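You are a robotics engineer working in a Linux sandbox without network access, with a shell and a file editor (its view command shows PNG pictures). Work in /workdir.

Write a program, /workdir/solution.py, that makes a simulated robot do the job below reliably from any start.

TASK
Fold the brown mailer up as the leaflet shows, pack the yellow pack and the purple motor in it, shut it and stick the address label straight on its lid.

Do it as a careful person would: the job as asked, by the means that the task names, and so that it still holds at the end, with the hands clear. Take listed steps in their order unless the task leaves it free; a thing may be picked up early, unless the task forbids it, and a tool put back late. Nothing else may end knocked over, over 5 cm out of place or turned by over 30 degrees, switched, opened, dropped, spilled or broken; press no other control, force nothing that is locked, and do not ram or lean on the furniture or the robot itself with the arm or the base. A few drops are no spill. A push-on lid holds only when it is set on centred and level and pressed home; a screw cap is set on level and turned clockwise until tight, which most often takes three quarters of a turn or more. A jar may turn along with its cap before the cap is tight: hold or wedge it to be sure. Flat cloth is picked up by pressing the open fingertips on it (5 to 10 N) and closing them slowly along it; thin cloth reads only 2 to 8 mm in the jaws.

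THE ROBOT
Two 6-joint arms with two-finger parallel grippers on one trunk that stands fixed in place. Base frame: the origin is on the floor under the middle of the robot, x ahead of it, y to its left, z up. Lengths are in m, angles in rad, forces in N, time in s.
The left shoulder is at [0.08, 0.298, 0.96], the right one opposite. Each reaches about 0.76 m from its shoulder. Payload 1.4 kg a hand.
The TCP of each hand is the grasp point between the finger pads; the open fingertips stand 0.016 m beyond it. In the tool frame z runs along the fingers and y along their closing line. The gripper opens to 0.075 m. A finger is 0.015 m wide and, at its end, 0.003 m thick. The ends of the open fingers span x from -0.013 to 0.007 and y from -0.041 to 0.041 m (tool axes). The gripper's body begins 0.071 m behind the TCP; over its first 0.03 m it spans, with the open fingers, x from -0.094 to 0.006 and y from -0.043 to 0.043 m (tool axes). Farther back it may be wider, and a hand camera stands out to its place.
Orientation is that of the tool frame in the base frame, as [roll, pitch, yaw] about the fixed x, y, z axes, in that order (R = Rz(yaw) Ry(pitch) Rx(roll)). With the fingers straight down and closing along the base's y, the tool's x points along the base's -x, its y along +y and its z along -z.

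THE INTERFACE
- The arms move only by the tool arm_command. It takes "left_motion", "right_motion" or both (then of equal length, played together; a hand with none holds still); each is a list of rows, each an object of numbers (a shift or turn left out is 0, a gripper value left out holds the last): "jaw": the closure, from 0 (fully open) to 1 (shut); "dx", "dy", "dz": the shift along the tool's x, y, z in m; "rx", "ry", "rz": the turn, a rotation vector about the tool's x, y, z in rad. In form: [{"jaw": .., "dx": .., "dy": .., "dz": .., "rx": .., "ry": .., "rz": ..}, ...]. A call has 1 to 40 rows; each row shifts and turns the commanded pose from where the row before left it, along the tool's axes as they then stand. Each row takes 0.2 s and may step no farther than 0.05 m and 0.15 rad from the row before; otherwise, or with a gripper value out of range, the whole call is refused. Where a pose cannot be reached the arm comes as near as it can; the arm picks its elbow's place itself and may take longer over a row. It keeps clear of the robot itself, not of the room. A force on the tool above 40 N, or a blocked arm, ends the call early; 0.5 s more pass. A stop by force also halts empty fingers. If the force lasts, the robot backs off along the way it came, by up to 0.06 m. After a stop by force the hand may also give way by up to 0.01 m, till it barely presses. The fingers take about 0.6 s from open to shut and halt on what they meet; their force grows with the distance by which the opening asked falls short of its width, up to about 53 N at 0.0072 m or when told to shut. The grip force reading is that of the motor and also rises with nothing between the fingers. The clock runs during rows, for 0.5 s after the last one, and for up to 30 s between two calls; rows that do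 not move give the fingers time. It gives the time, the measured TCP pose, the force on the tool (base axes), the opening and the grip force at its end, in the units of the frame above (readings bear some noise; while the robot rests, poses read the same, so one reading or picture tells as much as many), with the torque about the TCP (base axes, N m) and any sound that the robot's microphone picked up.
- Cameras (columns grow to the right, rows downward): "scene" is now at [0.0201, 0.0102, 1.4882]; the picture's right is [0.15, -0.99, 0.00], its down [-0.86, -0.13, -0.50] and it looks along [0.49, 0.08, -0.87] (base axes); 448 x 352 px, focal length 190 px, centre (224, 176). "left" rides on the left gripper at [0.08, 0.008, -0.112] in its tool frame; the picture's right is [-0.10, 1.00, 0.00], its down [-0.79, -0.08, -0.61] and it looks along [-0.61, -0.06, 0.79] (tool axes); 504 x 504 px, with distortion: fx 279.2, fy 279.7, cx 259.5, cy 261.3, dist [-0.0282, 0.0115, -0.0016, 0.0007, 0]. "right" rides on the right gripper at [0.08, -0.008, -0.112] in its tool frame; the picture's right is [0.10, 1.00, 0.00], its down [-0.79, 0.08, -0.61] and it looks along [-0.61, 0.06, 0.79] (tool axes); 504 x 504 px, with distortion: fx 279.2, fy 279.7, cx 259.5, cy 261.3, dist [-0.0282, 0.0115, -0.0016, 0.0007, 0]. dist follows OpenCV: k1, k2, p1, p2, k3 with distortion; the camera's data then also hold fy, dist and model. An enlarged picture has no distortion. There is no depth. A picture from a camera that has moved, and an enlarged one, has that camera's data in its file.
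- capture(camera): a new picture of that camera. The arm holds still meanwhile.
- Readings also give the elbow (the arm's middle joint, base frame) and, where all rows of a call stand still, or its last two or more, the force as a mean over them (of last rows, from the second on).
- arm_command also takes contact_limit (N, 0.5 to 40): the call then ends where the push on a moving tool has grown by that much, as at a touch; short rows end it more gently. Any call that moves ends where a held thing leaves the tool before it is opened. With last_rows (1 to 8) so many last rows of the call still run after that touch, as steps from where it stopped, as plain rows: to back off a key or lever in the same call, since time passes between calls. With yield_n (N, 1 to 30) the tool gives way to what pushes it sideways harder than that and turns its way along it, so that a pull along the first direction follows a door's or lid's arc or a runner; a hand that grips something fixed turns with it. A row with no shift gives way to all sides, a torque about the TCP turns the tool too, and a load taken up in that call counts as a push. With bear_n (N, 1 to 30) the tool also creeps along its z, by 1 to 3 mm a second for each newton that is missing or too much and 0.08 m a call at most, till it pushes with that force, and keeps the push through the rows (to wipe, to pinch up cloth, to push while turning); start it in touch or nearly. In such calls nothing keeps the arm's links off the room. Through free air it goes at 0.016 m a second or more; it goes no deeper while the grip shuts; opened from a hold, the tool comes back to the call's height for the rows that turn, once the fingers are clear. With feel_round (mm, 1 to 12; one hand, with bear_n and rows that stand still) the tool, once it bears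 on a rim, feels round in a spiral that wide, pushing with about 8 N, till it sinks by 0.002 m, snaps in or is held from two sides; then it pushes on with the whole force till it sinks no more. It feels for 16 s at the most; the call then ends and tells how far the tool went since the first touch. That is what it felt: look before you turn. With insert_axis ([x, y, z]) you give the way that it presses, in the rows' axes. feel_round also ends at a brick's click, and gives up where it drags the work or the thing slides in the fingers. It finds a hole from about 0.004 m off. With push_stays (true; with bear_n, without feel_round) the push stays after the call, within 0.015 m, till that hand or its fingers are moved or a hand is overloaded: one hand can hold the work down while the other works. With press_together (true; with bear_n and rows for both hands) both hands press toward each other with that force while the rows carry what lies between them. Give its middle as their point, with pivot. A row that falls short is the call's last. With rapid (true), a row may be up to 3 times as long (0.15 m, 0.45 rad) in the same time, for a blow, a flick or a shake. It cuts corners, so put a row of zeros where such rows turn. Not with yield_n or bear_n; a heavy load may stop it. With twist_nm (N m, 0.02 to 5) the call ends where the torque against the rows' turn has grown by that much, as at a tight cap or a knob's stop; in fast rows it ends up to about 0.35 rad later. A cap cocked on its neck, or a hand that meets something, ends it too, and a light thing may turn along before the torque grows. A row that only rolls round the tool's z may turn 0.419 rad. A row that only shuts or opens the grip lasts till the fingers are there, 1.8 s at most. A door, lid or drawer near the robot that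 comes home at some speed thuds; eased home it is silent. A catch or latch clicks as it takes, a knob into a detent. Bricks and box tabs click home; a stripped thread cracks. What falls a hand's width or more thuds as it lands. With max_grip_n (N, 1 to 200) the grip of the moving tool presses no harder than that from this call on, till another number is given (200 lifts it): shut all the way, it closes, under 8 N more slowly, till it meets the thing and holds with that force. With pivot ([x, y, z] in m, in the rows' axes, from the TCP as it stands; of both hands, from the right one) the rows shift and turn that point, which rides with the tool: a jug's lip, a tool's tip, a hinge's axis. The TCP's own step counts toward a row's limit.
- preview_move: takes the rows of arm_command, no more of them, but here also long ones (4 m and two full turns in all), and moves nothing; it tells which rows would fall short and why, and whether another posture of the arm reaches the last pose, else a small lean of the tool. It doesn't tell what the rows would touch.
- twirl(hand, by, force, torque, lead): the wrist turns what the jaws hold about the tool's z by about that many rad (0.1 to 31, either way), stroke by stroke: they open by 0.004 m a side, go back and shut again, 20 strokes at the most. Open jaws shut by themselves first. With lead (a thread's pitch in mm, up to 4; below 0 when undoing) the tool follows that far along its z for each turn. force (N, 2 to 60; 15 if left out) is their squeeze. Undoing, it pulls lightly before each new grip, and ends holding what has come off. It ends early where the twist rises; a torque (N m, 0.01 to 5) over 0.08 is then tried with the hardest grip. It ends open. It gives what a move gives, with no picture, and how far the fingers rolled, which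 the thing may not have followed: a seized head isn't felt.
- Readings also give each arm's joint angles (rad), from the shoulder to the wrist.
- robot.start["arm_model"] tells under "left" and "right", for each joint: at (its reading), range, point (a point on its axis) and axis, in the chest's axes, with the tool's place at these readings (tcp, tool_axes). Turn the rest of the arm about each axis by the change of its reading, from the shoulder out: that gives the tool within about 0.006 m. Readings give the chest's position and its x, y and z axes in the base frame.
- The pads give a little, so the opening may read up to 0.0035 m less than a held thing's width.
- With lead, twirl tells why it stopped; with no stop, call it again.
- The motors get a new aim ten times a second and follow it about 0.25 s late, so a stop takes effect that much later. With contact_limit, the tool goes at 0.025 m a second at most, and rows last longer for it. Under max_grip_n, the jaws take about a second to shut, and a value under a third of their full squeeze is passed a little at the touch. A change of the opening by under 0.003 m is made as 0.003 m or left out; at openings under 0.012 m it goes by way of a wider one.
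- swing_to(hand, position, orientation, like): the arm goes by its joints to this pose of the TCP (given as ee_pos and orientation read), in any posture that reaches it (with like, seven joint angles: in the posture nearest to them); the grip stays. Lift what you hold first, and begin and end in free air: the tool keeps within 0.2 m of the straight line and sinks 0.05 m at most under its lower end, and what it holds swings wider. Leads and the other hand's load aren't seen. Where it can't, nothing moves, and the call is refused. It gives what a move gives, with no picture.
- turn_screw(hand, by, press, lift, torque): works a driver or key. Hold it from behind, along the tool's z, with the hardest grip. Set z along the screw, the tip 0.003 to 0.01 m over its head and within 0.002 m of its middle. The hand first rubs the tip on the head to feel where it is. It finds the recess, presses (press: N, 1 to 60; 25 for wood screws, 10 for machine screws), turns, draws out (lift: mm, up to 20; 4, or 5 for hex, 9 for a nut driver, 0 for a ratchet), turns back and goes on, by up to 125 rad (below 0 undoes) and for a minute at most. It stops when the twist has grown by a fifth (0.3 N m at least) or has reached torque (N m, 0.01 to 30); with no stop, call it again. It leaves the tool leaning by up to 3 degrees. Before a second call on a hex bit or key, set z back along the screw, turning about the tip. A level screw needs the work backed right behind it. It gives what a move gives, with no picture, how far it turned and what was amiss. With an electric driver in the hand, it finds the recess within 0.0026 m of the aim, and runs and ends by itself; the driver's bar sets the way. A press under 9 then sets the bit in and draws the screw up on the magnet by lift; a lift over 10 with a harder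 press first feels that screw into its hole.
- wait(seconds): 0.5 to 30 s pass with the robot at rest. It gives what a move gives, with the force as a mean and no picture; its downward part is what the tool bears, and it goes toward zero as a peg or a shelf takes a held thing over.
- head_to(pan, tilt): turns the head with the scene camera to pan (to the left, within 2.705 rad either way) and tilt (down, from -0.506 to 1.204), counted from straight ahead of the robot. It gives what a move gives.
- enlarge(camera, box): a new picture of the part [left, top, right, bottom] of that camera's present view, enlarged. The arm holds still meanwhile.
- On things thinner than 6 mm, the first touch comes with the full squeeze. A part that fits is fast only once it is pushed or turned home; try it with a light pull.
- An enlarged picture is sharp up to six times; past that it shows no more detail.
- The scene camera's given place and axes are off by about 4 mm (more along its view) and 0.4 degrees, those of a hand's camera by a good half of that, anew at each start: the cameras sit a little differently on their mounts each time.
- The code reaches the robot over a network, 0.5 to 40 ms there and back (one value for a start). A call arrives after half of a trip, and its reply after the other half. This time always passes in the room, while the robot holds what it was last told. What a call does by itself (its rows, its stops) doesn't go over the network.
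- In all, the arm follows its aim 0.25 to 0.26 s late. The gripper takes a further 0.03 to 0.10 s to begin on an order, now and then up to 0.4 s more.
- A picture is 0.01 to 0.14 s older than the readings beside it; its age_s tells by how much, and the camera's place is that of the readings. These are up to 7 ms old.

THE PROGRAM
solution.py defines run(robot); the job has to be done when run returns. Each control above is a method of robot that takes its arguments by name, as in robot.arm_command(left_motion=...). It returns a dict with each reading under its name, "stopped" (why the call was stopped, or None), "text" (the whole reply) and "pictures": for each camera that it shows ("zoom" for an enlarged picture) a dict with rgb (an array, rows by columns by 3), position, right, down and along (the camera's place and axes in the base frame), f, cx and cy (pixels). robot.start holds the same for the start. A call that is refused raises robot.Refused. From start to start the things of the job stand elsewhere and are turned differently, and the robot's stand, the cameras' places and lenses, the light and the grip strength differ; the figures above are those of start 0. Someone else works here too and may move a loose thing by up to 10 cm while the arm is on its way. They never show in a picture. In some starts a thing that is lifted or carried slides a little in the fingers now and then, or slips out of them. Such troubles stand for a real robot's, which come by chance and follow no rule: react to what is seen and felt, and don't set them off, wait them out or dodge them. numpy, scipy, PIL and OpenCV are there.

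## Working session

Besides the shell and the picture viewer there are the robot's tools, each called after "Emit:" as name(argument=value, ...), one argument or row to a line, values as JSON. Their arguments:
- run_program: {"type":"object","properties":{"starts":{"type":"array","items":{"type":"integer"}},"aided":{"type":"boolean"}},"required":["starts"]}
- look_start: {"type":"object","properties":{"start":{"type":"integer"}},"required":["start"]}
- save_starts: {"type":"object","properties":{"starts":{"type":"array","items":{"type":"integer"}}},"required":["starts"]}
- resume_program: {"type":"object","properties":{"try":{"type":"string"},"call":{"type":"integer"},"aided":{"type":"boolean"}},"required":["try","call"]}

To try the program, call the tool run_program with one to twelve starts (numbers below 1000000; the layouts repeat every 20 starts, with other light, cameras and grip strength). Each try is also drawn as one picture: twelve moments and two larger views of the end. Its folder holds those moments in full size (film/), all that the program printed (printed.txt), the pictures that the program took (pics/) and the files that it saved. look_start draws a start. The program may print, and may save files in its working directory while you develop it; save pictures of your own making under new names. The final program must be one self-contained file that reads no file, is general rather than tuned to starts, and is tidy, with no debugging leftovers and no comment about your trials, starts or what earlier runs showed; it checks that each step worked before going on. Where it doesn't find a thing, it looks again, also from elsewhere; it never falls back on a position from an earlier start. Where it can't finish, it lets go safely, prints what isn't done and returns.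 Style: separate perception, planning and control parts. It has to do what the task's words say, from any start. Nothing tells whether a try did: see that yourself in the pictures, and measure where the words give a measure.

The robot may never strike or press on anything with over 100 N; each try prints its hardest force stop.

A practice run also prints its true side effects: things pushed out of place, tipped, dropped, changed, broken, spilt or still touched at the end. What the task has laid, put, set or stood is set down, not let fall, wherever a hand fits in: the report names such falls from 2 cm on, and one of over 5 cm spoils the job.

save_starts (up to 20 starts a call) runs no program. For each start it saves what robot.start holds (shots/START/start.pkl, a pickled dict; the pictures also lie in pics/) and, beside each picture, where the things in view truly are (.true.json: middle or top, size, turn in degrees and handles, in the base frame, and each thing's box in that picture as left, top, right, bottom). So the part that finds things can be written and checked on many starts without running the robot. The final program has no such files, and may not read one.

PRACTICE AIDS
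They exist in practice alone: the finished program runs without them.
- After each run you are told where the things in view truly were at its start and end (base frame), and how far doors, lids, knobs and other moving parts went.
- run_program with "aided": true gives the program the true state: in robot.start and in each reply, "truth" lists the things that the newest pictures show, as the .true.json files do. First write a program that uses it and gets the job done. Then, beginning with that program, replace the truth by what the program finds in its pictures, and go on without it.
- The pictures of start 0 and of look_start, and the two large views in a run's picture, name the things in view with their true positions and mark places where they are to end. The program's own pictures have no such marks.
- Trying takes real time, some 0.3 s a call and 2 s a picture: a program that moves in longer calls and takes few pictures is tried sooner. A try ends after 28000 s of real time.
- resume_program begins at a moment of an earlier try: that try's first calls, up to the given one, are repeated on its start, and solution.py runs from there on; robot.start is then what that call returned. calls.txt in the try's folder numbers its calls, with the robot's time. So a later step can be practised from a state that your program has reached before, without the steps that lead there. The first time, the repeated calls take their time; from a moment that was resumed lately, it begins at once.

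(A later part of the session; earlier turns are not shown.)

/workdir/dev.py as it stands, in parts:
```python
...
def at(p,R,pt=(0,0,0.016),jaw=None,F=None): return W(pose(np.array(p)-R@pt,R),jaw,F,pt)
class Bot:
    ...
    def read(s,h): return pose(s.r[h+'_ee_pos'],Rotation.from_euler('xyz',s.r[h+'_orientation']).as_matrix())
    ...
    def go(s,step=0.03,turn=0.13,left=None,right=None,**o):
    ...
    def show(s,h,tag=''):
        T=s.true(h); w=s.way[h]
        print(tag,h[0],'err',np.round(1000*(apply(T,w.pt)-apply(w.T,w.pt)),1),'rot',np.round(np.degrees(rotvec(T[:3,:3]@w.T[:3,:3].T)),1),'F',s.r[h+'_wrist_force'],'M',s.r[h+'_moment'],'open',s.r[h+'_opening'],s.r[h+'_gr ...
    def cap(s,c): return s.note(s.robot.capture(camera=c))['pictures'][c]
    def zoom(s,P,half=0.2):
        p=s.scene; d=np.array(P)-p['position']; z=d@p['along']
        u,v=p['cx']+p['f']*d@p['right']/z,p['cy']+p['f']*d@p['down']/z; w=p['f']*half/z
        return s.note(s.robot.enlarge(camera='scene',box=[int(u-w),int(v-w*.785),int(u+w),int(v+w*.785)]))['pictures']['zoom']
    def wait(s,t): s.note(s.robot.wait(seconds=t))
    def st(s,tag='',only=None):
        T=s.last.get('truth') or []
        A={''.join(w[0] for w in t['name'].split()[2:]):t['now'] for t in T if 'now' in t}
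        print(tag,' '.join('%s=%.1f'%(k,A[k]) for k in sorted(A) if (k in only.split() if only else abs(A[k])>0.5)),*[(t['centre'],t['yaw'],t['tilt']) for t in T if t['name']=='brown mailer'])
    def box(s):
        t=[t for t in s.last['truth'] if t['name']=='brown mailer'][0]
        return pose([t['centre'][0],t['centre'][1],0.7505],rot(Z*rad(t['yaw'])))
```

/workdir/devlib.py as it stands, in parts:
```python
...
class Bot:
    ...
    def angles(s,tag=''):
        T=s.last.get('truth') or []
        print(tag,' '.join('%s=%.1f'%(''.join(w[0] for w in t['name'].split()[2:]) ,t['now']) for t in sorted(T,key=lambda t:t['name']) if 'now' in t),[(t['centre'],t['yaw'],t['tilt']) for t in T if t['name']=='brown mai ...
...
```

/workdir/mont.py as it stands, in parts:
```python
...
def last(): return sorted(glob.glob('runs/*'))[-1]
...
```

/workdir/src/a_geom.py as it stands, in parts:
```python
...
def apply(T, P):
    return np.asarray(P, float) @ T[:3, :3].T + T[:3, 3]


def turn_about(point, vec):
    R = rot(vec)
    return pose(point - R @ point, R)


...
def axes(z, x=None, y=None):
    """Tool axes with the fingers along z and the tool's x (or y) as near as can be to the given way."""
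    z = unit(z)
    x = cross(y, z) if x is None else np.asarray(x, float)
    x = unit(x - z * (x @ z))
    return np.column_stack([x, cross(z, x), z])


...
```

```bash
cd /workdir && ls && cat solution.py && cat dev.py
```

```text
cal3.pkl
cal9.pkl
dev.py
devlib.py
kin.py
mont.py
pics
runs
shots
solution.py
src
start0
t1.py
t2.py
t3.py
t4.py
t5.py
v
vis0.py
exec(open('/workdir/dev.py').read())
def run(robot):
    b=Bot(robot,3); B=b.box(); P=lambda u,v,z: apply(B,[u,v,z]); c=P(0,0,0)
    RR=axes([0.1,0.6,-0.8],y=[-0.3,1,0]); RL=axes([0.7,-0.35,-0.6],x=-Z)
    b.go(right=[at(P(0,0,0.08),RR,jaw=1),at(P(0,0,0.002),RR)],left=[at(P(-0.1,-0.2,0.1),RL,jaw=1)])
    b.go(right=[at(P(0,0,0),RR,F=[0,0,-6]),at(P(0,-0.055,0),RR,F=[-2,0,-6])],step=0.01); b.show('right'); b.zoom(c,0.25); b.st()
    b.go(right=[at(P(0,-0.055,0),RR),at(P(0,-0.055,0.02),RR)])
    B=b.box()
    b.go(right=[at(P(0.045,-0.035,0.02),RR),at(P(0.045,-0.035,0),RR),at(P(0.045,-0.035,0),RR,F=[0,0,-15])]); b.show('right')
    def arc(a,r=0.055,d=0.0015): a=rad(a); return at(P(-0.03,-0.0515-r*np.cos(a)-d*np.sin(a),r*np.sin(a)-d*np.cos(a)),RL,pt=(-0.007,0,0.016))
    b.go(left=[arc(-25,0.09),arc(-20,0.06)]); b.cap('left')
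    for a in (0,5,10,15,20,30,40,50,60):
        b.go(left=[arc(a)],step=0.005); b.show('left',a); b.st('    ')
    b.cap('left')
    for top in (60,90,110,130,150):
        b.go(left=[arc(a,0.052) for a in range(30,top+1,10)],step=0.01); b.show('left',top); b.st('    ')
        b.go(left=[arc(a,0.052) for a in range(top,9,-10)],step=0.01); b.st('   back')
        b.wait(8); b.st('   8s')
    b.cap('left');b.zoom(c,0.25); b.st()
    pickle.dump(b.log,open('log.pkl','wb'))
import pickle,time,os
for f in ['a_geom','b_arm']: exec(open(f'/workdir/src/{f}.py').read())
np.set_printoptions(precision=4,suppress=True,linewidth=200)
class W:
    def __init__(s,T,jaw=None,F=None,pt=(0,0,0.016)): s.T,s.jaw,s.F,s.pt=T,jaw,np.zeros(3) if F is None else np.array(F,float),np.array(pt,float)
def at(p,R,pt=(0,0,0.016),jaw=None,F=None): return W(pose(np.array(p)-R@pt,R),jaw,F,pt)
class Bot:
    def __init__(s,robot,n):
        s.robot=robot; st=pickle.load(open(f'/workdir/shots/{n}/start.pkl','rb')); s.scene=st['pictures']['scene']
        s.arm={h:Arm(st,h) for h in HANDS}; cal=pickle.load(open(f'/workdir/cal{n}.pkl','rb'))
        for h in HANDS: s.arm[h].set_errors(cal[h])
        s.note(robot.start); s.log=[]; s.cmd={};s.way={};s.q={}
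        for h in HANDS: s.sync(h)
    def note(s,r):
        if 'left_ee_pos' in r: s.r=r
        s.last=r; return r
    def joints(s,h): return np.array(s.r[h+'_joint angles'])[JOINTS]
    def read(s,h): return pose(s.r[h+'_ee_pos'],Rotation.from_euler('xyz',s.r[h+'_orientation']).as_matrix())
    def true(s,h): return s.arm[h].true_pose(s.joints(h))
    def sync(s,h): s.cmd[h]=s.read(h); s.q[h]=s.joints(h); s.way[h]=W(s.true(h))
    def swing(s,h,w):
        A=s.arm[h]; q,e=A.joints_for(w.T,A.at); T=A.chain(q)[0]
        if e>1e-3: print('MISS',e)
        s.note(s.robot.swing_to(hand=h,position=T[:3,3].tolist(),orientation=Rotation.from_matrix(T[:3,:3]).as_euler('xyz').tolist())); s.cmd[h]=T; s.q[h]=q; s.way[h]=w
    def go(s,step=0.03,turn=0.13,left=None,right=None,**o):
        ways={h:w for h,w in (('left',left),('right',right)) if w}; rows={h:[] for h in ways}
        for k in range(max(map(len,ways.values()))):
            seg={h:w[k] for h,w in ways.items() if k<len(w)}; n=1
            for h,w in seg.items():
                a=s.way[h]; n=max(n,np.linalg.norm(apply(a.T,w.pt)-apply(w.T,w.pt))/step,np.linalg.norm(a.T[:3,3]-w.T[:3,3])/0.035,np.linalg.norm(rotvec(a.T[:3,:3].T@w.T[:3,:3]))/turn,np.linalg.norm(a.F-w.F)/2)
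            n=int(np.ceil(n-1e-6))
            for h in ways:
                if h not in seg: rows[h]+=[{}]*n; continue
                a,w,A=s.way[h],seg[h],s.arm[h]
                for i in range(1,n+1):
                    q,e=A.joints_for(blend(a.T,w.T,i/n,w.pt),s.q[h]); s.q[h]=q
                    if e>3e-3: raise RuntimeError(('MISS',h,k,round(e,3),q.round(2)))
                    qc=q+A.lead(q,a.F,a.pt)*(1-i/n)+A.lead(q,w.F,w.pt)*i/n
                    T=A.chain(qc)[0]; D=inv(s.cmd[h])@T; d,r=D[:3,3],rotvec(D[:3,:3])
                    f=min(1,0.049/(np.linalg.norm(d)+1e-9),0.148/(np.linalg.norm(r)+1e-9)); d,r=d*f,r*f
                    s.cmd[h]=s.cmd[h]@twist(np.r_[d,r]); row=dict(zip(['dx','dy','dz','rx','ry','rz'],np.r_[d,r].tolist()))
                    if w.jaw is not None: row['jaw']=w.jaw
                    rows[h].append(row)
                s.way[h]=w
        n=len(next(iter(rows.values())))
        for k in range(0,n,40):
            r=s.note(s.robot.arm_command(**{h+'_motion':v[k:k+40] for h,v in rows.items()},**o))
            if 'click' in r['text'] or 'sound' in r['text'] or 'thud' in r['text']: print('SOUND',[l for l in r['text'].split('\n') if 'click' in l or 'sound' in l or 'thud' in l])
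            if r['stopped']:
                print('STOP',r['stopped'][:150])
                for h in rows: s.sync(h)
                break
        for h in ways: s.log.append((h,s.cmd[h].copy(),s.joints(h),s.r[h+'_wrist_force'],s.r[h+'_moment']))
        return r
    def jaw(s,h,j,n=1,**o): return s.note(s.robot.arm_command(**{h+'_motion':[{'jaw':j}]*n},**o))
    def show(s,h,tag=''):
        T=s.true(h); w=s.way[h]
        print(tag,h[0],'err',np.round(1000*(apply(T,w.pt)-apply(w.T,w.pt)),1),'rot',np.round(np.degrees(rotvec(T[:3,:3]@w.T[:3,:3].T)),1),'F',s.r[h+'_wrist_force'],'M',s.r[h+'_moment'],'open',s.r[h+'_opening'],s.r[h+'_grip_force'])
    def cap(s,c): return s.note(s.robot.capture(camera=c))['pictures'][c]
    def zoom(s,P,half=0.2):
        p=s.scene; d=np.array(P)-p['position']; z=d@p['along']
        u,v=p['cx']+p['f']*d@p['right']/z,p['cy']+p['f']*d@p['down']/z; w=p['f']*half/z
        return s.note(s.robot.enlarge(camera='scene',box=[int(u-w),int(v-w*.785),int(u+w),int(v+w*.785)]))['pictures']['zoom']
    def wait(s,t): s.note(s.robot.wait(seconds=t))
    def st(s,tag='',only=None):
        T=s.last.get('truth') or []
        A={''.join(w[0] for w in t['name'].split()[2:]):t['now'] for t in T if 'now' in t}
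        print(tag,' '.join('%s=%.1f'%(k,A[k]) for k in sorted(A) if (k in only.split() if only else abs(A[k])>0.5)),*[(t['centre'],t['yaw'],t['tilt']) for t in T if t['name']=='brown mailer'])
    def box(s):
        t=[t for t in s.last['truth'] if t['name']=='brown mailer'][0]
        return pose([t['centre'][0],t['centre'][1],0.7505],rot(Z*rad(t['yaw'])))
```

```bash
cd /workdir && cat src/a_geom.py src/b_arm.py && head -60 runs/014_start3/printed.txt && ls runs/014_start3 runs/014_start3/*/
```

```text
import numpy as np
import cv2
from scipy.ndimage import map_coordinates
from scipy.optimize import least_squares
from scipy.spatial.transform import Rotation

HANDS = ("left", "right")
X, Y, Z = np.eye(3)
rad = np.radians


# ======================================================================================
# Geometry
# ======================================================================================
def unit(v):
    v = np.asarray(v, float)
    return v / np.linalg.norm(v)


def cross(a, b):
    return np.array([a[1] * b[2] - a[2] * b[1], a[2] * b[0] - a[0] * b[2], a[0] * b[1] - a[1] * b[0]])


def rot(vec):
    """Rotation matrix of a rotation vector."""
    return cv2.Rodrigues(np.asarray(vec, float))[0]


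def rotvec(R):
    w = 0.5 * np.array([R[2, 1] - R[1, 2], R[0, 2] - R[2, 0], R[1, 0] - R[0, 1]])
    s, c = np.sqrt(w @ w), 0.5 * (R[0, 0] + R[1, 1] + R[2, 2] - 1)
    if c < -0.9:
        return Rotation.from_matrix(R).as_rotvec()
    return w if s < 1e-9 else w * np.arctan2(s, c) / s


def pose(p=(0, 0, 0), R=None):
    T = np.eye(4)
    T[:3, 3] = p
    if R is not None:
        T[:3, :3] = R
    return T


def twist(x):
    """Pose of a shift followed by a rotation vector."""
    return pose(x[:3], rot(x[3:6]))


def inv(T):
    return pose(-T[:3, :3].T @ T[:3, 3], T[:3, :3].T)


def apply(T, P):
    return np.asarray(P, float) @ T[:3, :3].T + T[:3, 3]


def turn_about(point, vec):
    R = rot(vec)
    return pose(point - R @ point, R)


def shifted(T, d):
    return pose(T[:3, 3] + d, T[:3, :3])


def blend(A, B, s, point=(0, 0, 0)):
    """The pose a share s of the way from A to B, with the given tool point going straight."""
    R = A[:3, :3] @ rot(s * rotvec(A[:3, :3].T @ B[:3, :3]))
    return pose((1 - s) * apply(A, point) + s * apply(B, point) - R @ point, R)


def axes(z, x=None, y=None):
    """Tool axes with the fingers along z and the tool's x (or y) as near as can be to the given way."""
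    z = unit(z)
    x = cross(y, z) if x is None else np.asarray(x, float)
    x = unit(x - z * (x @ z))
    return np.column_stack([x, cross(z, x), z])


def wrap(a):
    return (a + np.pi) % (2 * np.pi) - np.pi


def yaw_of(T):
    return np.arctan2(T[1, 0], T[0, 0])


DOWN = axes(-Z, -X)


# ======================================================================================
# Arm model
# ======================================================================================
JOINTS = [0, 1, 3, 4, 5, 6]
LINK_MASS = np.array([0, 1.4, 1.0, 0.45, 0.4, 0.75])
JOINT_FLEX = rad([0, 0.05, 0.06, 0.4, 0.6, 0.3])      # rad per N m, beyond the encoders
JOINT_STIFFNESS = np.array([80.0, 80.0, 80.0, 10.0, 10.0, 10.0])


class Arm:
    """Kinematics of one arm: as its motors read it, and as it truly stands after calibration."""

    def __init__(self, start, hand):
        m = start["arm_model"][hand]
        chest = np.array(start["chest position"])
        self.hand = hand
        self.at = np.array(m["at"])[JOINTS]
        self.range = np.array(m["range"])[JOINTS]
        self.point = np.array(m["point"])[JOINTS] + chest
        self.axis = np.array([unit(a) for a in np.array(m["axis"])[JOINTS]])
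        self.tool = pose(np.array(m["tcp"]) + chest, Rotation.from_matrix(np.array(m["tool_axes"]).T).as_matrix())
        self.set_errors(np.zeros(18))

    def set_errors(self, x):
        """x: six joint offsets, the twist of the arm's foot and that of its camera on the mount."""
        self.errors = np.array(x)
        foot = pose(self.point[0])
        self.offset, self.foot, self.mount = self.errors[:6], foot @ twist(x[6:12]) @ inv(foot), twist(x[12:18])

    def chain(self, q):
        """Tool pose, joint points and joint axes at these joint angles."""
        R, t, points, turned = np.eye(3), np.zeros(3), np.empty((6, 3)), np.empty((6, 3))
        for i in range(6):
            points[i], turned[i] = R @ self.point[i] + t, R @ self.axis[i]
            R = R @ rot(self.axis[i] * (q[i] - self.at[i]))
            t = points[i] - R @ self.point[i]
        return pose(t, R) @ self.tool, points, turned

    def sag(self, q):
        T, P, A = self.chain(q)
        com = np.array([P[0], (P[1] + P[2]) / 2, (P[2] + P[3]) / 2, (P[3] + P[4]) / 2, P[5],
                        apply(T, (-0.044, 0, -0.09))])
        mass = np.cumsum(LINK_MASS[::-1])[::-1]
        lever = np.cumsum((com * LINK_MASS[:, None])[::-1], 0)[::-1] - mass[:, None] * P
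        return JOINT_FLEX * 9.81 * (A[:, 1] * lever[:, 0] - A[:, 0] * lever[:, 1])

    def true_pose(self, q):
        return self.foot @ self.chain(q + self.offset + self.sag(q))[0]

    def solve(self, T, q, low, high, steps=40):
        """Joint angles of the bare chain for a pose, and by how much they miss it."""
        for _ in range(steps):
            now, P, A = self.chain(q)
            miss = np.r_[T[:3, 3] - now[:3, 3], 0.2 * rotvec(T[:3, :3] @ now[:3, :3].T)]
            if miss @ miss < 1e-10:
                break
            J = np.vstack([np.cross(A, now[:3, 3] - P).T, 0.2 * A.T])
            dq = np.linalg.solve(J.T @ J + 1e-5 * np.eye(6), J.T @ miss)
            new = np.clip(q + dq * min(1, 0.4 / np.abs(dq).max()), low, high)
            if np.abs(new - q).max() < 1e-6:
                break
            q = new
        return q, np.linalg.norm(miss)

    def joints_for(self, T, q):
        """Motor readings at which the tool truly stands at T, sought from q on, and the miss."""
        extra = self.offset + self.sag(q)
        real, miss = self.solve(inv(self.foot) @ T, q + extra, self.range[:, 0] + extra, self.range[:, 1] + extra)
        return real - self.offset - self.sag(real - extra), miss

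    def lead(self, q, force, point):
        """How far the motors' aim must lead for the tool to push with this force at a tool point."""
        T, P, A = self.chain(q + self.offset)
        torque = np.cross(A, apply(T, point) - P) @ force
        return torque * (1 / JOINT_STIFFNESS + JOINT_FLEX)
 r err [17.3 -0.9  2. ] rot [ 0.2 -3.2 -1. ] F [5.2, 0.5, 4.8] M [0.05, -0.07, 0.01] open 0.0 40.1
  ([0.41, -0.01, 0.75], -90.0, 0)
 r err [ 0.1 -1.4 -0.5] rot [-0.8  0.2 -0.6] F [0.7, 0.0, 16.6] M [0.06, 0.12, 0.0] open 0.0 39.9
0 l err [-80.6  69.3 126.5] rot [0.3 0.3 0.4] F [-1.5, -0.6, 0.1] M [0.02, -0.01, 0.03] open 0.0 39.8
      ([0.409, -0.01, 0.75], -90.0, 0)
5 l err [-81.4  68.5 126. ] rot [0.3 0.3 0.2] F [0.3, -0.5, -1.8] M [-0.06, -0.04, -0.06] open 0.0 40.2
      ([0.409, -0.01, 0.75], -90.0, 0)
10 l err [-80.5  68.8 126.5] rot [0.2 0.3 0.2] F [-1.1, 0.3, -1.1] M [-0.02, -0.02, 0.01] open 0.0 40.2
      ([0.409, -0.01, 0.75], -90.0, 0)
15 l err [-80.2  68.3 126.6] rot [0.1 0.3 0.4] F [0.0, 0.1, -0.9] M [-0.04, 0.0, 0.02] open 0.0 40.0
      ([0.409, -0.01, 0.75], -90.0, 0)
20 l err [-80.9  68.4 125.7] rot [0.2 0.4 0.3] F [-0.3, -0.1, 0.2] M [-0.02, 0.0, 0.01] open 0.0 40.5
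      ([0.409, -0.01, 0.75], -90.0, 0)
30 l err [-81.   68.8 125.4] rot [0.3 0.4 0.3] F [-0.1, -0.2, -1.1] M [0.0, 0.02, 0.03] open 0.0 40.3
      ([0.409, -0.01, 0.75], -90.0, 0)
40 l err [-80.1  67.5 125.7] rot [0.1 0.4 0.3] F [-0.9, 0.4, -0.2] M [-0.02, -0.03, 0.01] open 0.0 40.6
      ([0.409, -0.01, 0.75], -90.0, 0)
50 l err [-80.2  68.3 124.9] rot [0.2 0.6 0.3] F [0.8, 0.2, -1.0] M [-0.01, -0.05, 0.04] open 0.0 40.1
      ([0.409, -0.01, 0.75], -90.0, 0)
60 l err [-80.7  68.2 126.2] rot [-0.1  0.7  0.3] F [-0.7, 0.3, 0.3] M [-0.01, -0.02, 0.05] open 0.0 40.4
      ([0.409, -0.01, 0.75], -90.0, 0)
60 l err [-80.4  69.4 126.4] rot [-0.   0.7  0.2] F [0.0, 0.0, -1.1] M [-0.04, 0.0, 0.01] open 0.0 40.2
      ([0.409, -0.01, 0.75], -90.0, 0)
   back  ([0.409, -0.01, 0.75], -90.0, 0)
   8s  ([0.409, -0.01, 0.75], -90.0, 0)
90 l err [-80.8  69.3 123.3] rot [0.1 0.8 0.2] F [-2.2, 0.5, -1.6] M [-0.08, -0.04, 0.04] open 0.0 39.9
      ([0.409, -0.01, 0.75], -90.0, 0)
   back  ([0.409, -0.01, 0.75], -90.0, 0)
   8s  ([0.409, -0.01, 0.75], -90.0, 0)
110 l err [-83.1  69.5 123.8] rot [0.2 1.2 0.1] F [-1.6, 1.1, 0.8] M [0.04, 0.04, 0.03] open 0.0 40.4
      ([0.409, -0.01, 0.75], -90.0, 0)
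   back  ([0.409, -0.01, 0.75], -90.0, 0)
   8s  ([0.409, -0.01, 0.75], -90.0, 0)
130 l err [-83.4  68.3 124.4] rot [-0.   0.9  0. ] F [-0.7, 0.5, 0.7] M [0.01, 0.0, -0.02] open 0.0 39.9
      ([0.409, -0.01, 0.75], -90.0, 0)
   back  ([0.409, -0.01, 0.75], -90.0, 0)
   8s  ([0.409, -0.01, 0.75], -90.0, 0)
150 l err [-82.1  66.9 125.4] rot [-0.3  1.  -0.1] F [0.2, 0.3, 1.5] M [0.1, 0.09, 0.01] open 0.0 40.0
      ([0.409, -0.01, 0.75], -90.0, 0)
   back  ([0.409, -0.01, 0.75], -90.0, 0)
   8s  ([0.409, -0.01, 0.75], -90.0, 0)
  ([0.409, -0.01, 0.75], -90.0, 0)
runs/014_start3:
calls.txt
film
film.png
log.pkl
pics
printed.txt
solution.py

runs/014_start3/film/:
00_0s.png
01_5s.png
02_12s.png
03_17s.png
04_30s.png
05_43s.png
06_57s.png
07_63s.png
08_72s.png
09_78s.png
10_87s.png
11_87s.png

runs/014_start3/pics/:
000_left.json
000_left.png
000_right.json
000_right.png
000_scene.json
000_scene.png
004_zoom.json
004_zoom.png
008_left.json
008_left.png
020_left.json
020_left.png
044_left.json
044_left.png
045_zoom.json
045_zoom.png
```

```bash
cd /workdir && head -c 2500 runs/014_start3/calls.txt; python3 - <<'E'
import pickle,numpy as np
np.set_printoptions(precision=3,suppress=True,linewidth=200)
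L=pickle.load(open('runs/014_start3/log.pkl','rb'))
for l in L[:10]: print(l[0],l[1][:3,3],l[2])
E
```

```text
1 3.0 s arm_command
2 5.3 s arm_command
3 5.3 s enlarge
4 6.8 s arm_command
5 9.5 s arm_command
6 10.3 s arm_command
7 10.3 s capture
8 11.8 s arm_command
9 12.5 s arm_command
10 13.2 s arm_command
11 13.9 s arm_command
12 14.6 s arm_command
13 15.6 s arm_command
14 16.5 s arm_command
15 17.4 s arm_command
16 18.3 s arm_command
17 18.3 s capture
18 20.0 s arm_command
19 21.8 s arm_command
20 30.3 s wait
21 32.5 s arm_command
22 34.8 s arm_command
23 43.3 s wait
24 45.8 s arm_command
25 48.6 s arm_command
26 57.1 s wait
27 60.0 s arm_command
28 63.1 s arm_command
29 71.7 s wait
30 75.0 s arm_command
31 78.5 s arm_command
32 87.0 s wait
33 87.0 s capture
34 87.0 s enlarge
left [0.195 0.083 0.87 ] [ 1.325 -0.436  2.829  0.     2.217  0.616]
right [ 0.412 -0.012  0.772] [0.483 0.745 1.808 0.113 1.058 0.209]
right [ 0.326 -0.033  0.744] [ 0.541  0.634  2.051 -0.096  1.108  0.272]
right [ 0.357 -0.012  0.79 ] [0.548 0.585 2.049 0.012 1.08  0.279]
right [ 0.337 -0.099  0.721] [0.429 0.614 2.082 0.009 1.044 0.157]
left [0.279 0.015 0.743] [ 1.325 -0.436  2.829  0.     2.217  0.616]
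left [0.28  0.016 0.764] [ 1.312 -0.499  2.782  0.106  2.21   0.602]
left [0.28  0.016 0.769] [ 1.314 -0.511  2.768  0.131  2.208  0.6  ]
left [0.281 0.016 0.773] [ 1.306 -0.527  2.754  0.155  2.204  0.593]
left [0.282 0.016 0.778] [ 1.3   -0.536  2.738  0.176  2.201  0.59 ]
```

View /workdir/runs/014_start3/film.png

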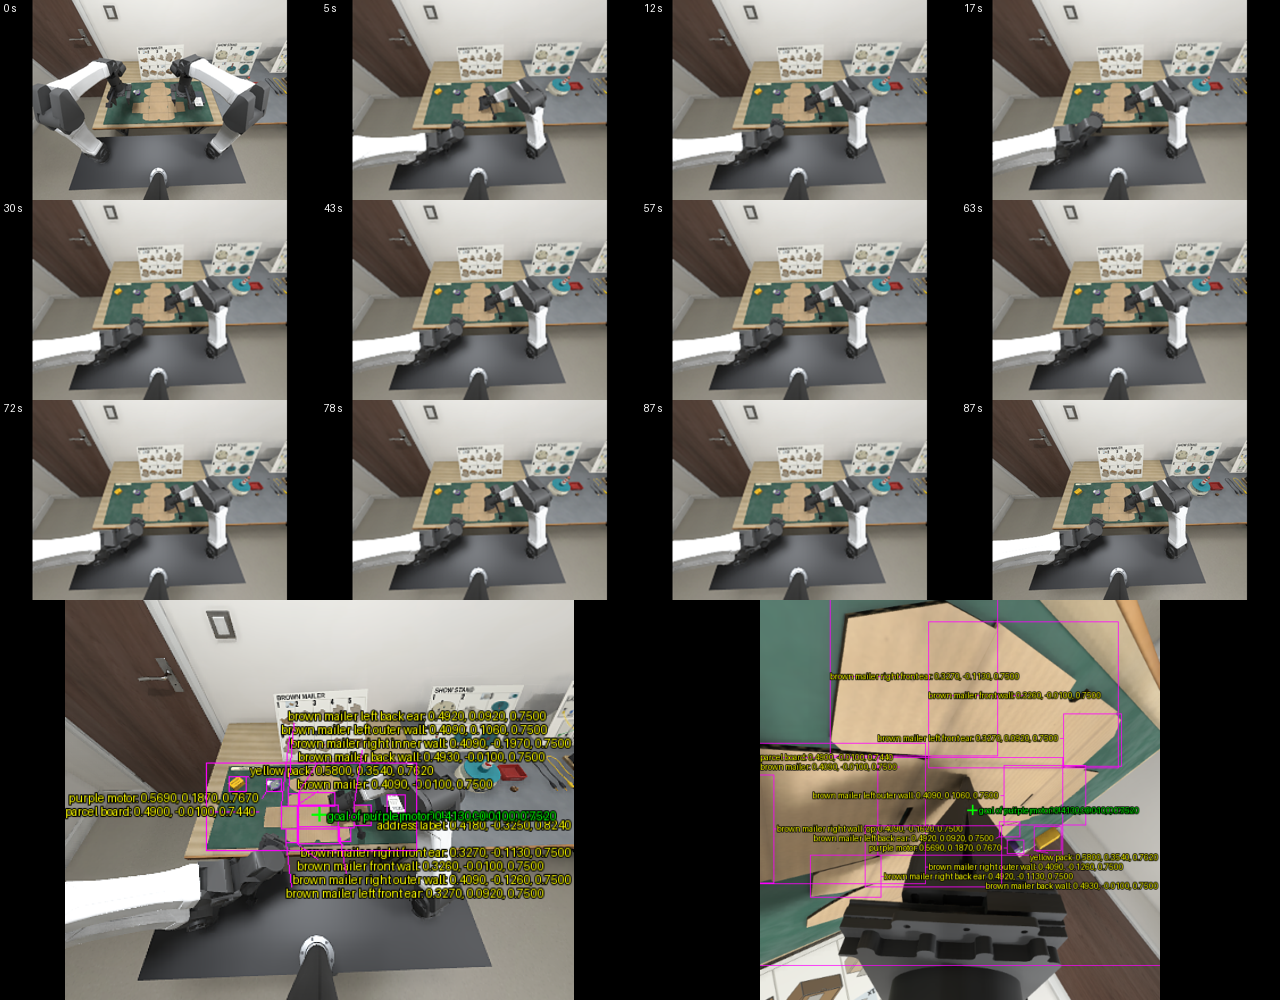

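```bash
cd /workdir
cat > src/c_box.py <<'E'


# ======================================================================================
# The mailer: its panels, in the frame of its base (x to the right, y to the lid, z up)
# ======================================================================================
CARD = 0.003
HINGES = {"front": (None, (0, -0.0515, 0), -X), "back": (None, (0, 0.0515, 0), X),
          "lid": ("back", (0, 0.1165, 0), X), "tuck": ("lid", (0, 0.216, 0), X)}
for _s, _n in ((-1, "L"), (1, "R")):
    HINGES.update({"front ear" + _n: ("front", (_s * 0.080, 0, 0), -_s * Y),
                   "back ear" + _n: ("back", (_s * 0.080, 0, 0), -_s * Y),
                   "outer" + _n: (None, (_s * 0.083, 0, 0), -_s * Y),
                   "top" + _n: ("outer" + _n, (_s * 0.148, 0, 0), -_s * Y),
                   "inner" + _n: ("top" + _n, (_s * 0.155, 0, 0), -_s * Y),
                   "wing" + _n: ("lid", (_s * 0.0724, 0, 0), -_s * Y)})


def panel_pose(name, angles):
    """Carries points of the flat blank to where they lie on this panel at these fold angles."""
    if name is None:
        return np.eye(4)
    parent, point, axis = HINGES[name]
    return panel_pose(parent, angles) @ turn_about(np.array(point), axis * angles.get(name, 0.0))
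E
python3 - <<'E'
s=open('/workdir/dev.py').read()
s=s.replace("for f in ['a_geom','b_arm']","for f in ['a_geom','b_arm','c_box']")
s=s.replace("""            if r['stopped']:
                print('STOP'""","""            odd=[l for l in r['text'].split('\\n') if not l.startswith(('t:','left_','right_','chest','head','truth'))]
            if odd and not r['stopped']: print('TEXT',str(odd)[:400])
            if r['stopped']:
                print('STOP'""")
s=s.replace("""            if 'click' in r['text'] or 'sound' in r['text'] or 'thud' in r['text']: print('SOUND',[l for l in r['text'].split('\\n') if 'click' in l or 'sound' in l or 'thud' in l])\n""","")
s=s.replace("if e>3e-3: raise","if e>3e-3 or q[2]>2.7: raise")
s+='''    def ang(s):
        A={}
        for t in s.last.get('truth') or []:
            if 'now' not in t or not t['name'].startswith('brown mailer'): continue
            w=t['name'].split()[2:]; sd={'left':'L','right':'R'}.get(w[0],''); n=' '.join(w[1:] if sd else w)
            A[{'front wall':'front','back wall':'back','tuck flap':'tuck','outer wall':'outer','wall top':'top','inner wall':'inner','lid wing':'wing'}.get(n,n)+sd]=rad(t['now'])
        return A
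def low_tip(R,opening=0.075,inner=True):
    sg=-np.sign(R[2,1]); return np.array([-0.003,sg*(opening/2+(0 if inner else 0.003)),0.016])
'''
open('/workdir/dev.py','w').write(s)
E
cat > solution.py <<'E'
exec(open('/workdir/dev.py').read())
def run(robot):
    b=Bot(robot,3); B=b.box(); P=lambda u,v,z: apply(B,[u,v,z]); c=P(0,0,0)
    RR=axes([0.1,0.75,-0.65],y=[-0.1,1,0]); RL=axes([0,-np.sin(rad(45)),-np.cos(rad(45))],x=-X)
    pt=low_tip(RL); v=-0.025
    b.go(right=[at(P(0,v,0.08),RR,jaw=1),at(P(0,v,0.002),RR)],left=[at(P(-0.23,v,0.06),RL,pt,jaw=0),at(P(-0.226,v,0.002),RL,pt)])
    b.zoom(c,0.25)
    b.go(right=[at(P(0,v,0.0015),RR,F=[0,0,-18])],left=[at(P(-0.226,v,0.0005),RL,pt,F=[0,0,-1])]); b.show('right'); b.show('left')
    b.go(left=[at(P(-0.218,v,0.0005),RL,pt,F=[0,0,-1]),at(P(-0.218,v,0.0005),RL,pt,F=[0,-10,-1])]); b.show('left'); b.st()
    for h in (3,6,9,12,16,20,25,30,40):
        a=np.arcsin(h/135); u=-0.083-0.135*np.cos(a*1.15)
        b.go(left=[at(P(u,v,h/1000),RL,pt,F=[0,-10*np.cos(a*1.4),-10*np.sin(a*1.4)+1.5])]); b.show('left',h); b.st('    ')
    b.cap('left'); b.zoom(c,0.25)
    b.go(left=[at(P(-0.24,v,0.03),RL,pt)]); b.st('released'); b.wait(5); b.st('5s')
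E
```

```text
(no output)
```

Emit:
run_program(
  starts=[3],
  aided=true,
)

```text
start 3: the program ran to its end; ended at 21 s after 17 calls; force stops 0; side effects: motor mailer is still touched; picture: runs/015_start3/film.png
truly, at the start (base frame, m): brown mailer middle [0.415, -0.01, 0.75], turned -90.0 degrees; yellow pack middle [0.58, 0.354, 0.762], turned -41.0 degrees; brown mailer inside top [0.419, -0.01, 0.752], turned -90.0 degrees; purple motor middle [0.569, 0.187, 0.767], turned 68.0 degrees; address label middle [0.418, -0.325, 0.824], turned -90.0 degrees; brown mailer left inner wall middle [0.415, 0.177, 0.75], turned to -0.0 degrees (shut 90.0, open 0.0); brown mailer left wall top middle [0.415, 0.142, 0.75], turned to -0.0 degrees (shut 90.0, open 0.0); brown mailer right front ear middle [0.332, -0.113, 0.75], turned to -0.0 degrees (shut 90.0, open 0.0); brown mailer left front ear middle [0.332, 0.093, 0.75], turned to -0.0 degrees (shut 90.0, open 0.0); brown mailer left outer wall middle [0.415, 0.106, 0.75], turned to -0.0 degrees (shut 90.0, open 0.0); brown mailer right wall top middle [0.415, -0.162, 0.75], turned to -0.0 degrees (shut 90.0, open 0.0); brown mailer right outer wall middle [0.415, -0.126, 0.75], turned to 0.0 degrees (shut 90.0, open 0.0); brown mailer right inner wall middle [0.415, -0.197, 0.75], turned to -0.0 degrees (shut 90.0, open 0.0); brown mailer front wall middle [0.331, -0.01, 0.75], turned to 0.0 degrees (shut 90.0, open 0.0); brown mailer left back ear middle [0.498, 0.093, 0.75], turned to 0.0 degrees (shut 90.0, open 0.0); brown mailer right back ear middle [0.498, -0.113, 0.75], turned to 0.0 degrees (shut 90.0, open 0.0)
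truly, at the end (base frame, m): brown mailer middle [0.415, -0.011, 0.75], turned -90.0 degrees; yellow pack middle [0.58, 0.354, 0.762], turned -41.0 degrees; brown mailer inside top [0.419, -0.011, 0.752], turned -90.0 degrees; purple motor middle [0.569, 0.187, 0.767], turned 68.0 degrees; address label middle [0.418, -0.325, 0.824], turned -90.0 degrees; brown mailer front wall middle [0.332, -0.011, 0.75], turned to 0.0 degrees (shut 90.0, open 0.0); brown mailer left inner wall middle [0.415, 0.176, 0.753], turned to 4.3 degrees (shut 90.0, open 0.0); brown mailer left wall top middle [0.415, 0.141, 0.75], turned to 0.5 degrees (shut 90.0, open 0.0); parcel board middle [0.49, -0.01, 0.744], turned -90.0 degrees; brown mailer right front ear middle [0.333, -0.114, 0.75], turned to 0.0 degrees (shut 90.0, open 0.0); brown mailer right outer wall middle [0.416, -0.127, 0.75], turned to 0.0 degrees (shut 90.0, open 0.0); brown mailer back wall middle [0.5, -0.011, 0.75], turned to -0.0 degrees (shut 90.0, open 0.0); brown mailer left front ear middle [0.333, 0.092, 0.75], turned to 0.0 degrees (shut 90.0, open 0.0); brown mailer left outer wall middle [0.415, 0.105, 0.75], turned to -0.0 degrees (shut 90.0, open 0.0); brown mailer right back ear middle [0.498, -0.113, 0.75], turned to 0.0 degrees (shut 90.0, open 0.0); brown mailer right wall top middle [0.416, -0.163, 0.75], turned to -0.0 degrees (shut 90.0, open 0.0)
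truly, parts that move: brown mailer left inner wall turns from 90 (shut) to 0 (open) degrees: -0 at the start, -0 to 20 on the way, 4.3 at the end; brown mailer left wall top turns from 90 (shut) to 0 (open) degrees: -0 at the start, -0 to 15.6 on the way, 0.5 at the end; brown mailer right front ear turns from 90 (shut) to 0 (open) degrees: -0 at the start, -0 to -0 on the way, 0 at the end; brown mailer left front ear turns from 90 (shut) to 0 (open) degrees: -0 at the start, -0 to -0 on the way, 0 at the end; brown mailer left outer wall turns from 90 (shut) to 0 (open) degrees: -0 at the start, -0 to -0 on the way, -0 at the end; brown mailer right wall top turns from 90 (shut) to 0 (open) degrees: -0 at the start, -0 to -0 on the way, -0 at the end; brown mailer right outer wall turns from 90 (shut) to 0 (open) degrees: 0 at the start, 0 to 0 on the way, 0 at the end; brown mailer right inner wall turns from 90 (shut) to 0 (open) degrees: -0 at the start, -0 to -0 on the way, -0 at the end
 [0.05, 0.05, -0.01] open 0.0749 0.1
TEXT ["left joints allow a turn about the tool's z of: [2.094, -2.094]"]
 l err [-0.8 -4.2  2.9] rot [-1.4 -0.1 -0.1] F [0.4, 9.3, 1.4] M [0.47, 0.01, -0.02] open 0.0749 0.1
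  ([0.415, -0.01, 0.75], -90.0, 0)
TEXT ["left joints allow a turn about the tool's z of: [2.094, -2.094]"]
3 l err [-1.4 -4.2  3.5] rot [-1.7  0.2 -0.2] F [0.3, 9.4, 0.8] M [0.45, -0.03, 0.03] open 0.0749 0.1
     liw=1.1 lwt=0.9 ([0.415, -0.01, 0.75], -90.0, 0)
TEXT ["left joints allow a turn about the tool's z of: [2.094, -2.094]"]
6 l err [-1.3 -4.1  1.3] rot [-1.7  0.4 -0.2] F [-0.1, 7.9, 0.2] M [0.42, 0.03, 0.0] open 0.0749 0.5
     liw=1.6 lwt=1.4 ([0.415, -0.01, 0.75], -90.0, 0)
TEXT ["left joints allow a turn about the tool's z of: [2.094, -2.094]"]
9 l err [-1.3 -4.7  2.9] rot [-1.7  0.2 -0.1] F [0.2, 7.6, -0.4] M [0.44, -0.08, 0.0] open 0.0749 0.4
     liw=3.5 lwt=3.3 ([0.415, -0.011, 0.75], -90.0, 0)
TEXT ["left joints allow a turn about the tool's z of: [2.094, -2.094]"]
12 l err [-1.6 -4.8  2.4] rot [-1.9  0.4 -0.1] F [0.3, 7.9, 0.2] M [0.41, -0.06, -0.02] open 0.0749 0.1
     liw=4.8 lwt=4.5 ([0.415, -0.011, 0.75], -90.0, 0)
TEXT ["left joints allow a turn about the tool's z of: [2.094, -2.094]"]
16 l err [-1.6 -5.6  3. ] rot [-1.8  0.2 -0. ] F [-2.2, 8.0, 1.8] M [0.4, -0.05, -0.07] open 0.0749 0.2
     liw=7.0 lwt=6.5 ([0.415, -0.011, 0.75], -90.0, 0)
TEXT ["left joints allow a turn about the tool's z of: [2.094, -2.094]"]
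20 l err [-1.7 -5.4  1.9] rot [-1.9  0.5 -0.1] F [-0.6, 8.6, 1.4] M [0.41, -0.02, -0.05] open 0.0749 0.2
     liw=8.4 lwt=8.0 ([0.415, -0.011, 0.75], -90.0, 0)
TEXT ["left joints allow a turn about the tool's z of: [2.094, -2.094]"]
25 l err [-0.9 -6.2  2.6] rot [-2.1  0.5 -0.3] F [-0.5, 7.4, 1.6] M [0.39, -0.05, -0.01] open 0.0749 0.0
     liw=11.0 lwt=10.4 ([0.415, -0.011, 0.75], -90.0, 0)
TEXT ["left joints allow a turn about the tool's z of: [2.094, -2.094]"]
30 l err [-0.8 -7.4  3. ] rot [-2.1  0.3 -0.2] F [0.3, 7.1, 0.9] M [0.32, -0.07, -0.03] open 0.0749 0.3
     liw=13.6 lwt=12.9 ([0.415, -0.011, 0.75], -90.0, 0)
TEXT ["left joints allow a turn about the tool's z of: [2.094, -2.094]"]
40 l err [-1.5 -8.6  1.6] rot [-2.   0.2 -0.6] F [0.3, 5.0, 1.4] M [0.28, -0.02, 0.04] open 0.0749 0.1
     liw=20.0 lwt=15.6 ([0.415, -0.011, 0.75], -90.0, 0)
TEXT ["left joints allow a turn about the tool's z of: [1.92, -2.269]"]
released liw=4.3 ([0.415, -0.011, 0.75], -90.0, 0)
5s liw=4.3 ([0.415, -0.011, 0.75], -90.0, 0)
```

```bash
cd /workdir && sed -i "s/'chest','head','truth'))/'chest','head','truth','left joints allow','right joints allow'))/" dev.py && cat > solution.py <<'E'
exec(open('/workdir/dev.py').read())
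def run(robot):
    b=Bot(robot,3); B=b.box(); P=lambda u,v,z: apply(B,[u,v,z]); c=P(0,0,0)
    tl=lambda a: axes([0,-np.sin(rad(a)),-np.cos(rad(a))],x=-X)
    RR=axes([0.1,0.8,-0.55],y=[-0.1,1,0]); RL=tl(45)
    pt=low_tip(RL); v=-0.025
    b.go(right=[at(P(0.01,v,0.08),RR,jaw=1),at(P(0.01,v,0.002),RR)],left=[at(P(-0.23,v,0.06),RL,pt,jaw=0),at(P(-0.226,v,0.002),RL,pt)])
    b.zoom(c,0.25)
    b.go(right=[at(P(0.01,v,0.0015),RR,F=[0,0,-18])],left=[at(P(-0.226,v,0.0005),RL,pt,F=[0,0,-1])])
    b.go(left=[at(P(-0.218,v,0.0005),RL,pt,F=[0,0,-1]),at(P(-0.218,v,0.0005),RL,pt,F=[0,-10,-1])])
    def arc(a,F=10,u0=-0.1515,r=0.0667,R=RL,pt=pt,**k): a=rad(a); return at(P(u0-r*np.cos(a),v,r*np.sin(a)),R,pt,F=[0,-F*np.cos(a),-F*np.sin(a)],**k)
    for a in (15,30,45,60,75):
        b.go(left=[arc(a)],step=0.004); b.show('left',a); b.st('    ')
    b.go(left=[arc(75,0),arc(75,0,r=0.085)]); b.st('released')
    R=tl(58); tip=np.array([-0.003,0,0.016])
    b.go(left=[at(P(-0.24,v,0.06),R,tip,jaw=1),at(P(-0.23,v,0.004),R,tip)]);b.st('released')
    b.go(left=[at(P(-0.16,v,0.002),R,tip)],step=0.01); b.show('left'); b.st('under')
    b.go(left=[at(P(-0.147,v,0.002),R,tip)],step=0.01); b.show('left'); b.st('under'); b.zoom(c,0.25)
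    def sw(a,r=0.057): a=rad(a); return at(P(-0.083-r*np.cos(a)-0.003*np.sin(a),v,r*np.sin(a)-0.003*np.cos(a)),R,tip)
    b.go(left=[at(P(-0.14,v,0.003),R,tip)],step=0.01); b.show('left'); b.st('under')
    last=10
    for top in (30,60,90,110,130):
        b.go(left=[sw(a) for a in range(last,top+1,10)],step=0.01); b.show('left',top); b.st('    ')
        last=max(10,top-50)
        b.go(left=[sw(a) for a in range(top,last-1,-10)],step=0.01); b.show('left'); b.st('   back')
        b.wait(5); b.st('   5s')
    b.cap('left');b.zoom(c,0.25); b.wait(30); b.st('30s')
E
```

```text
(no output)
```

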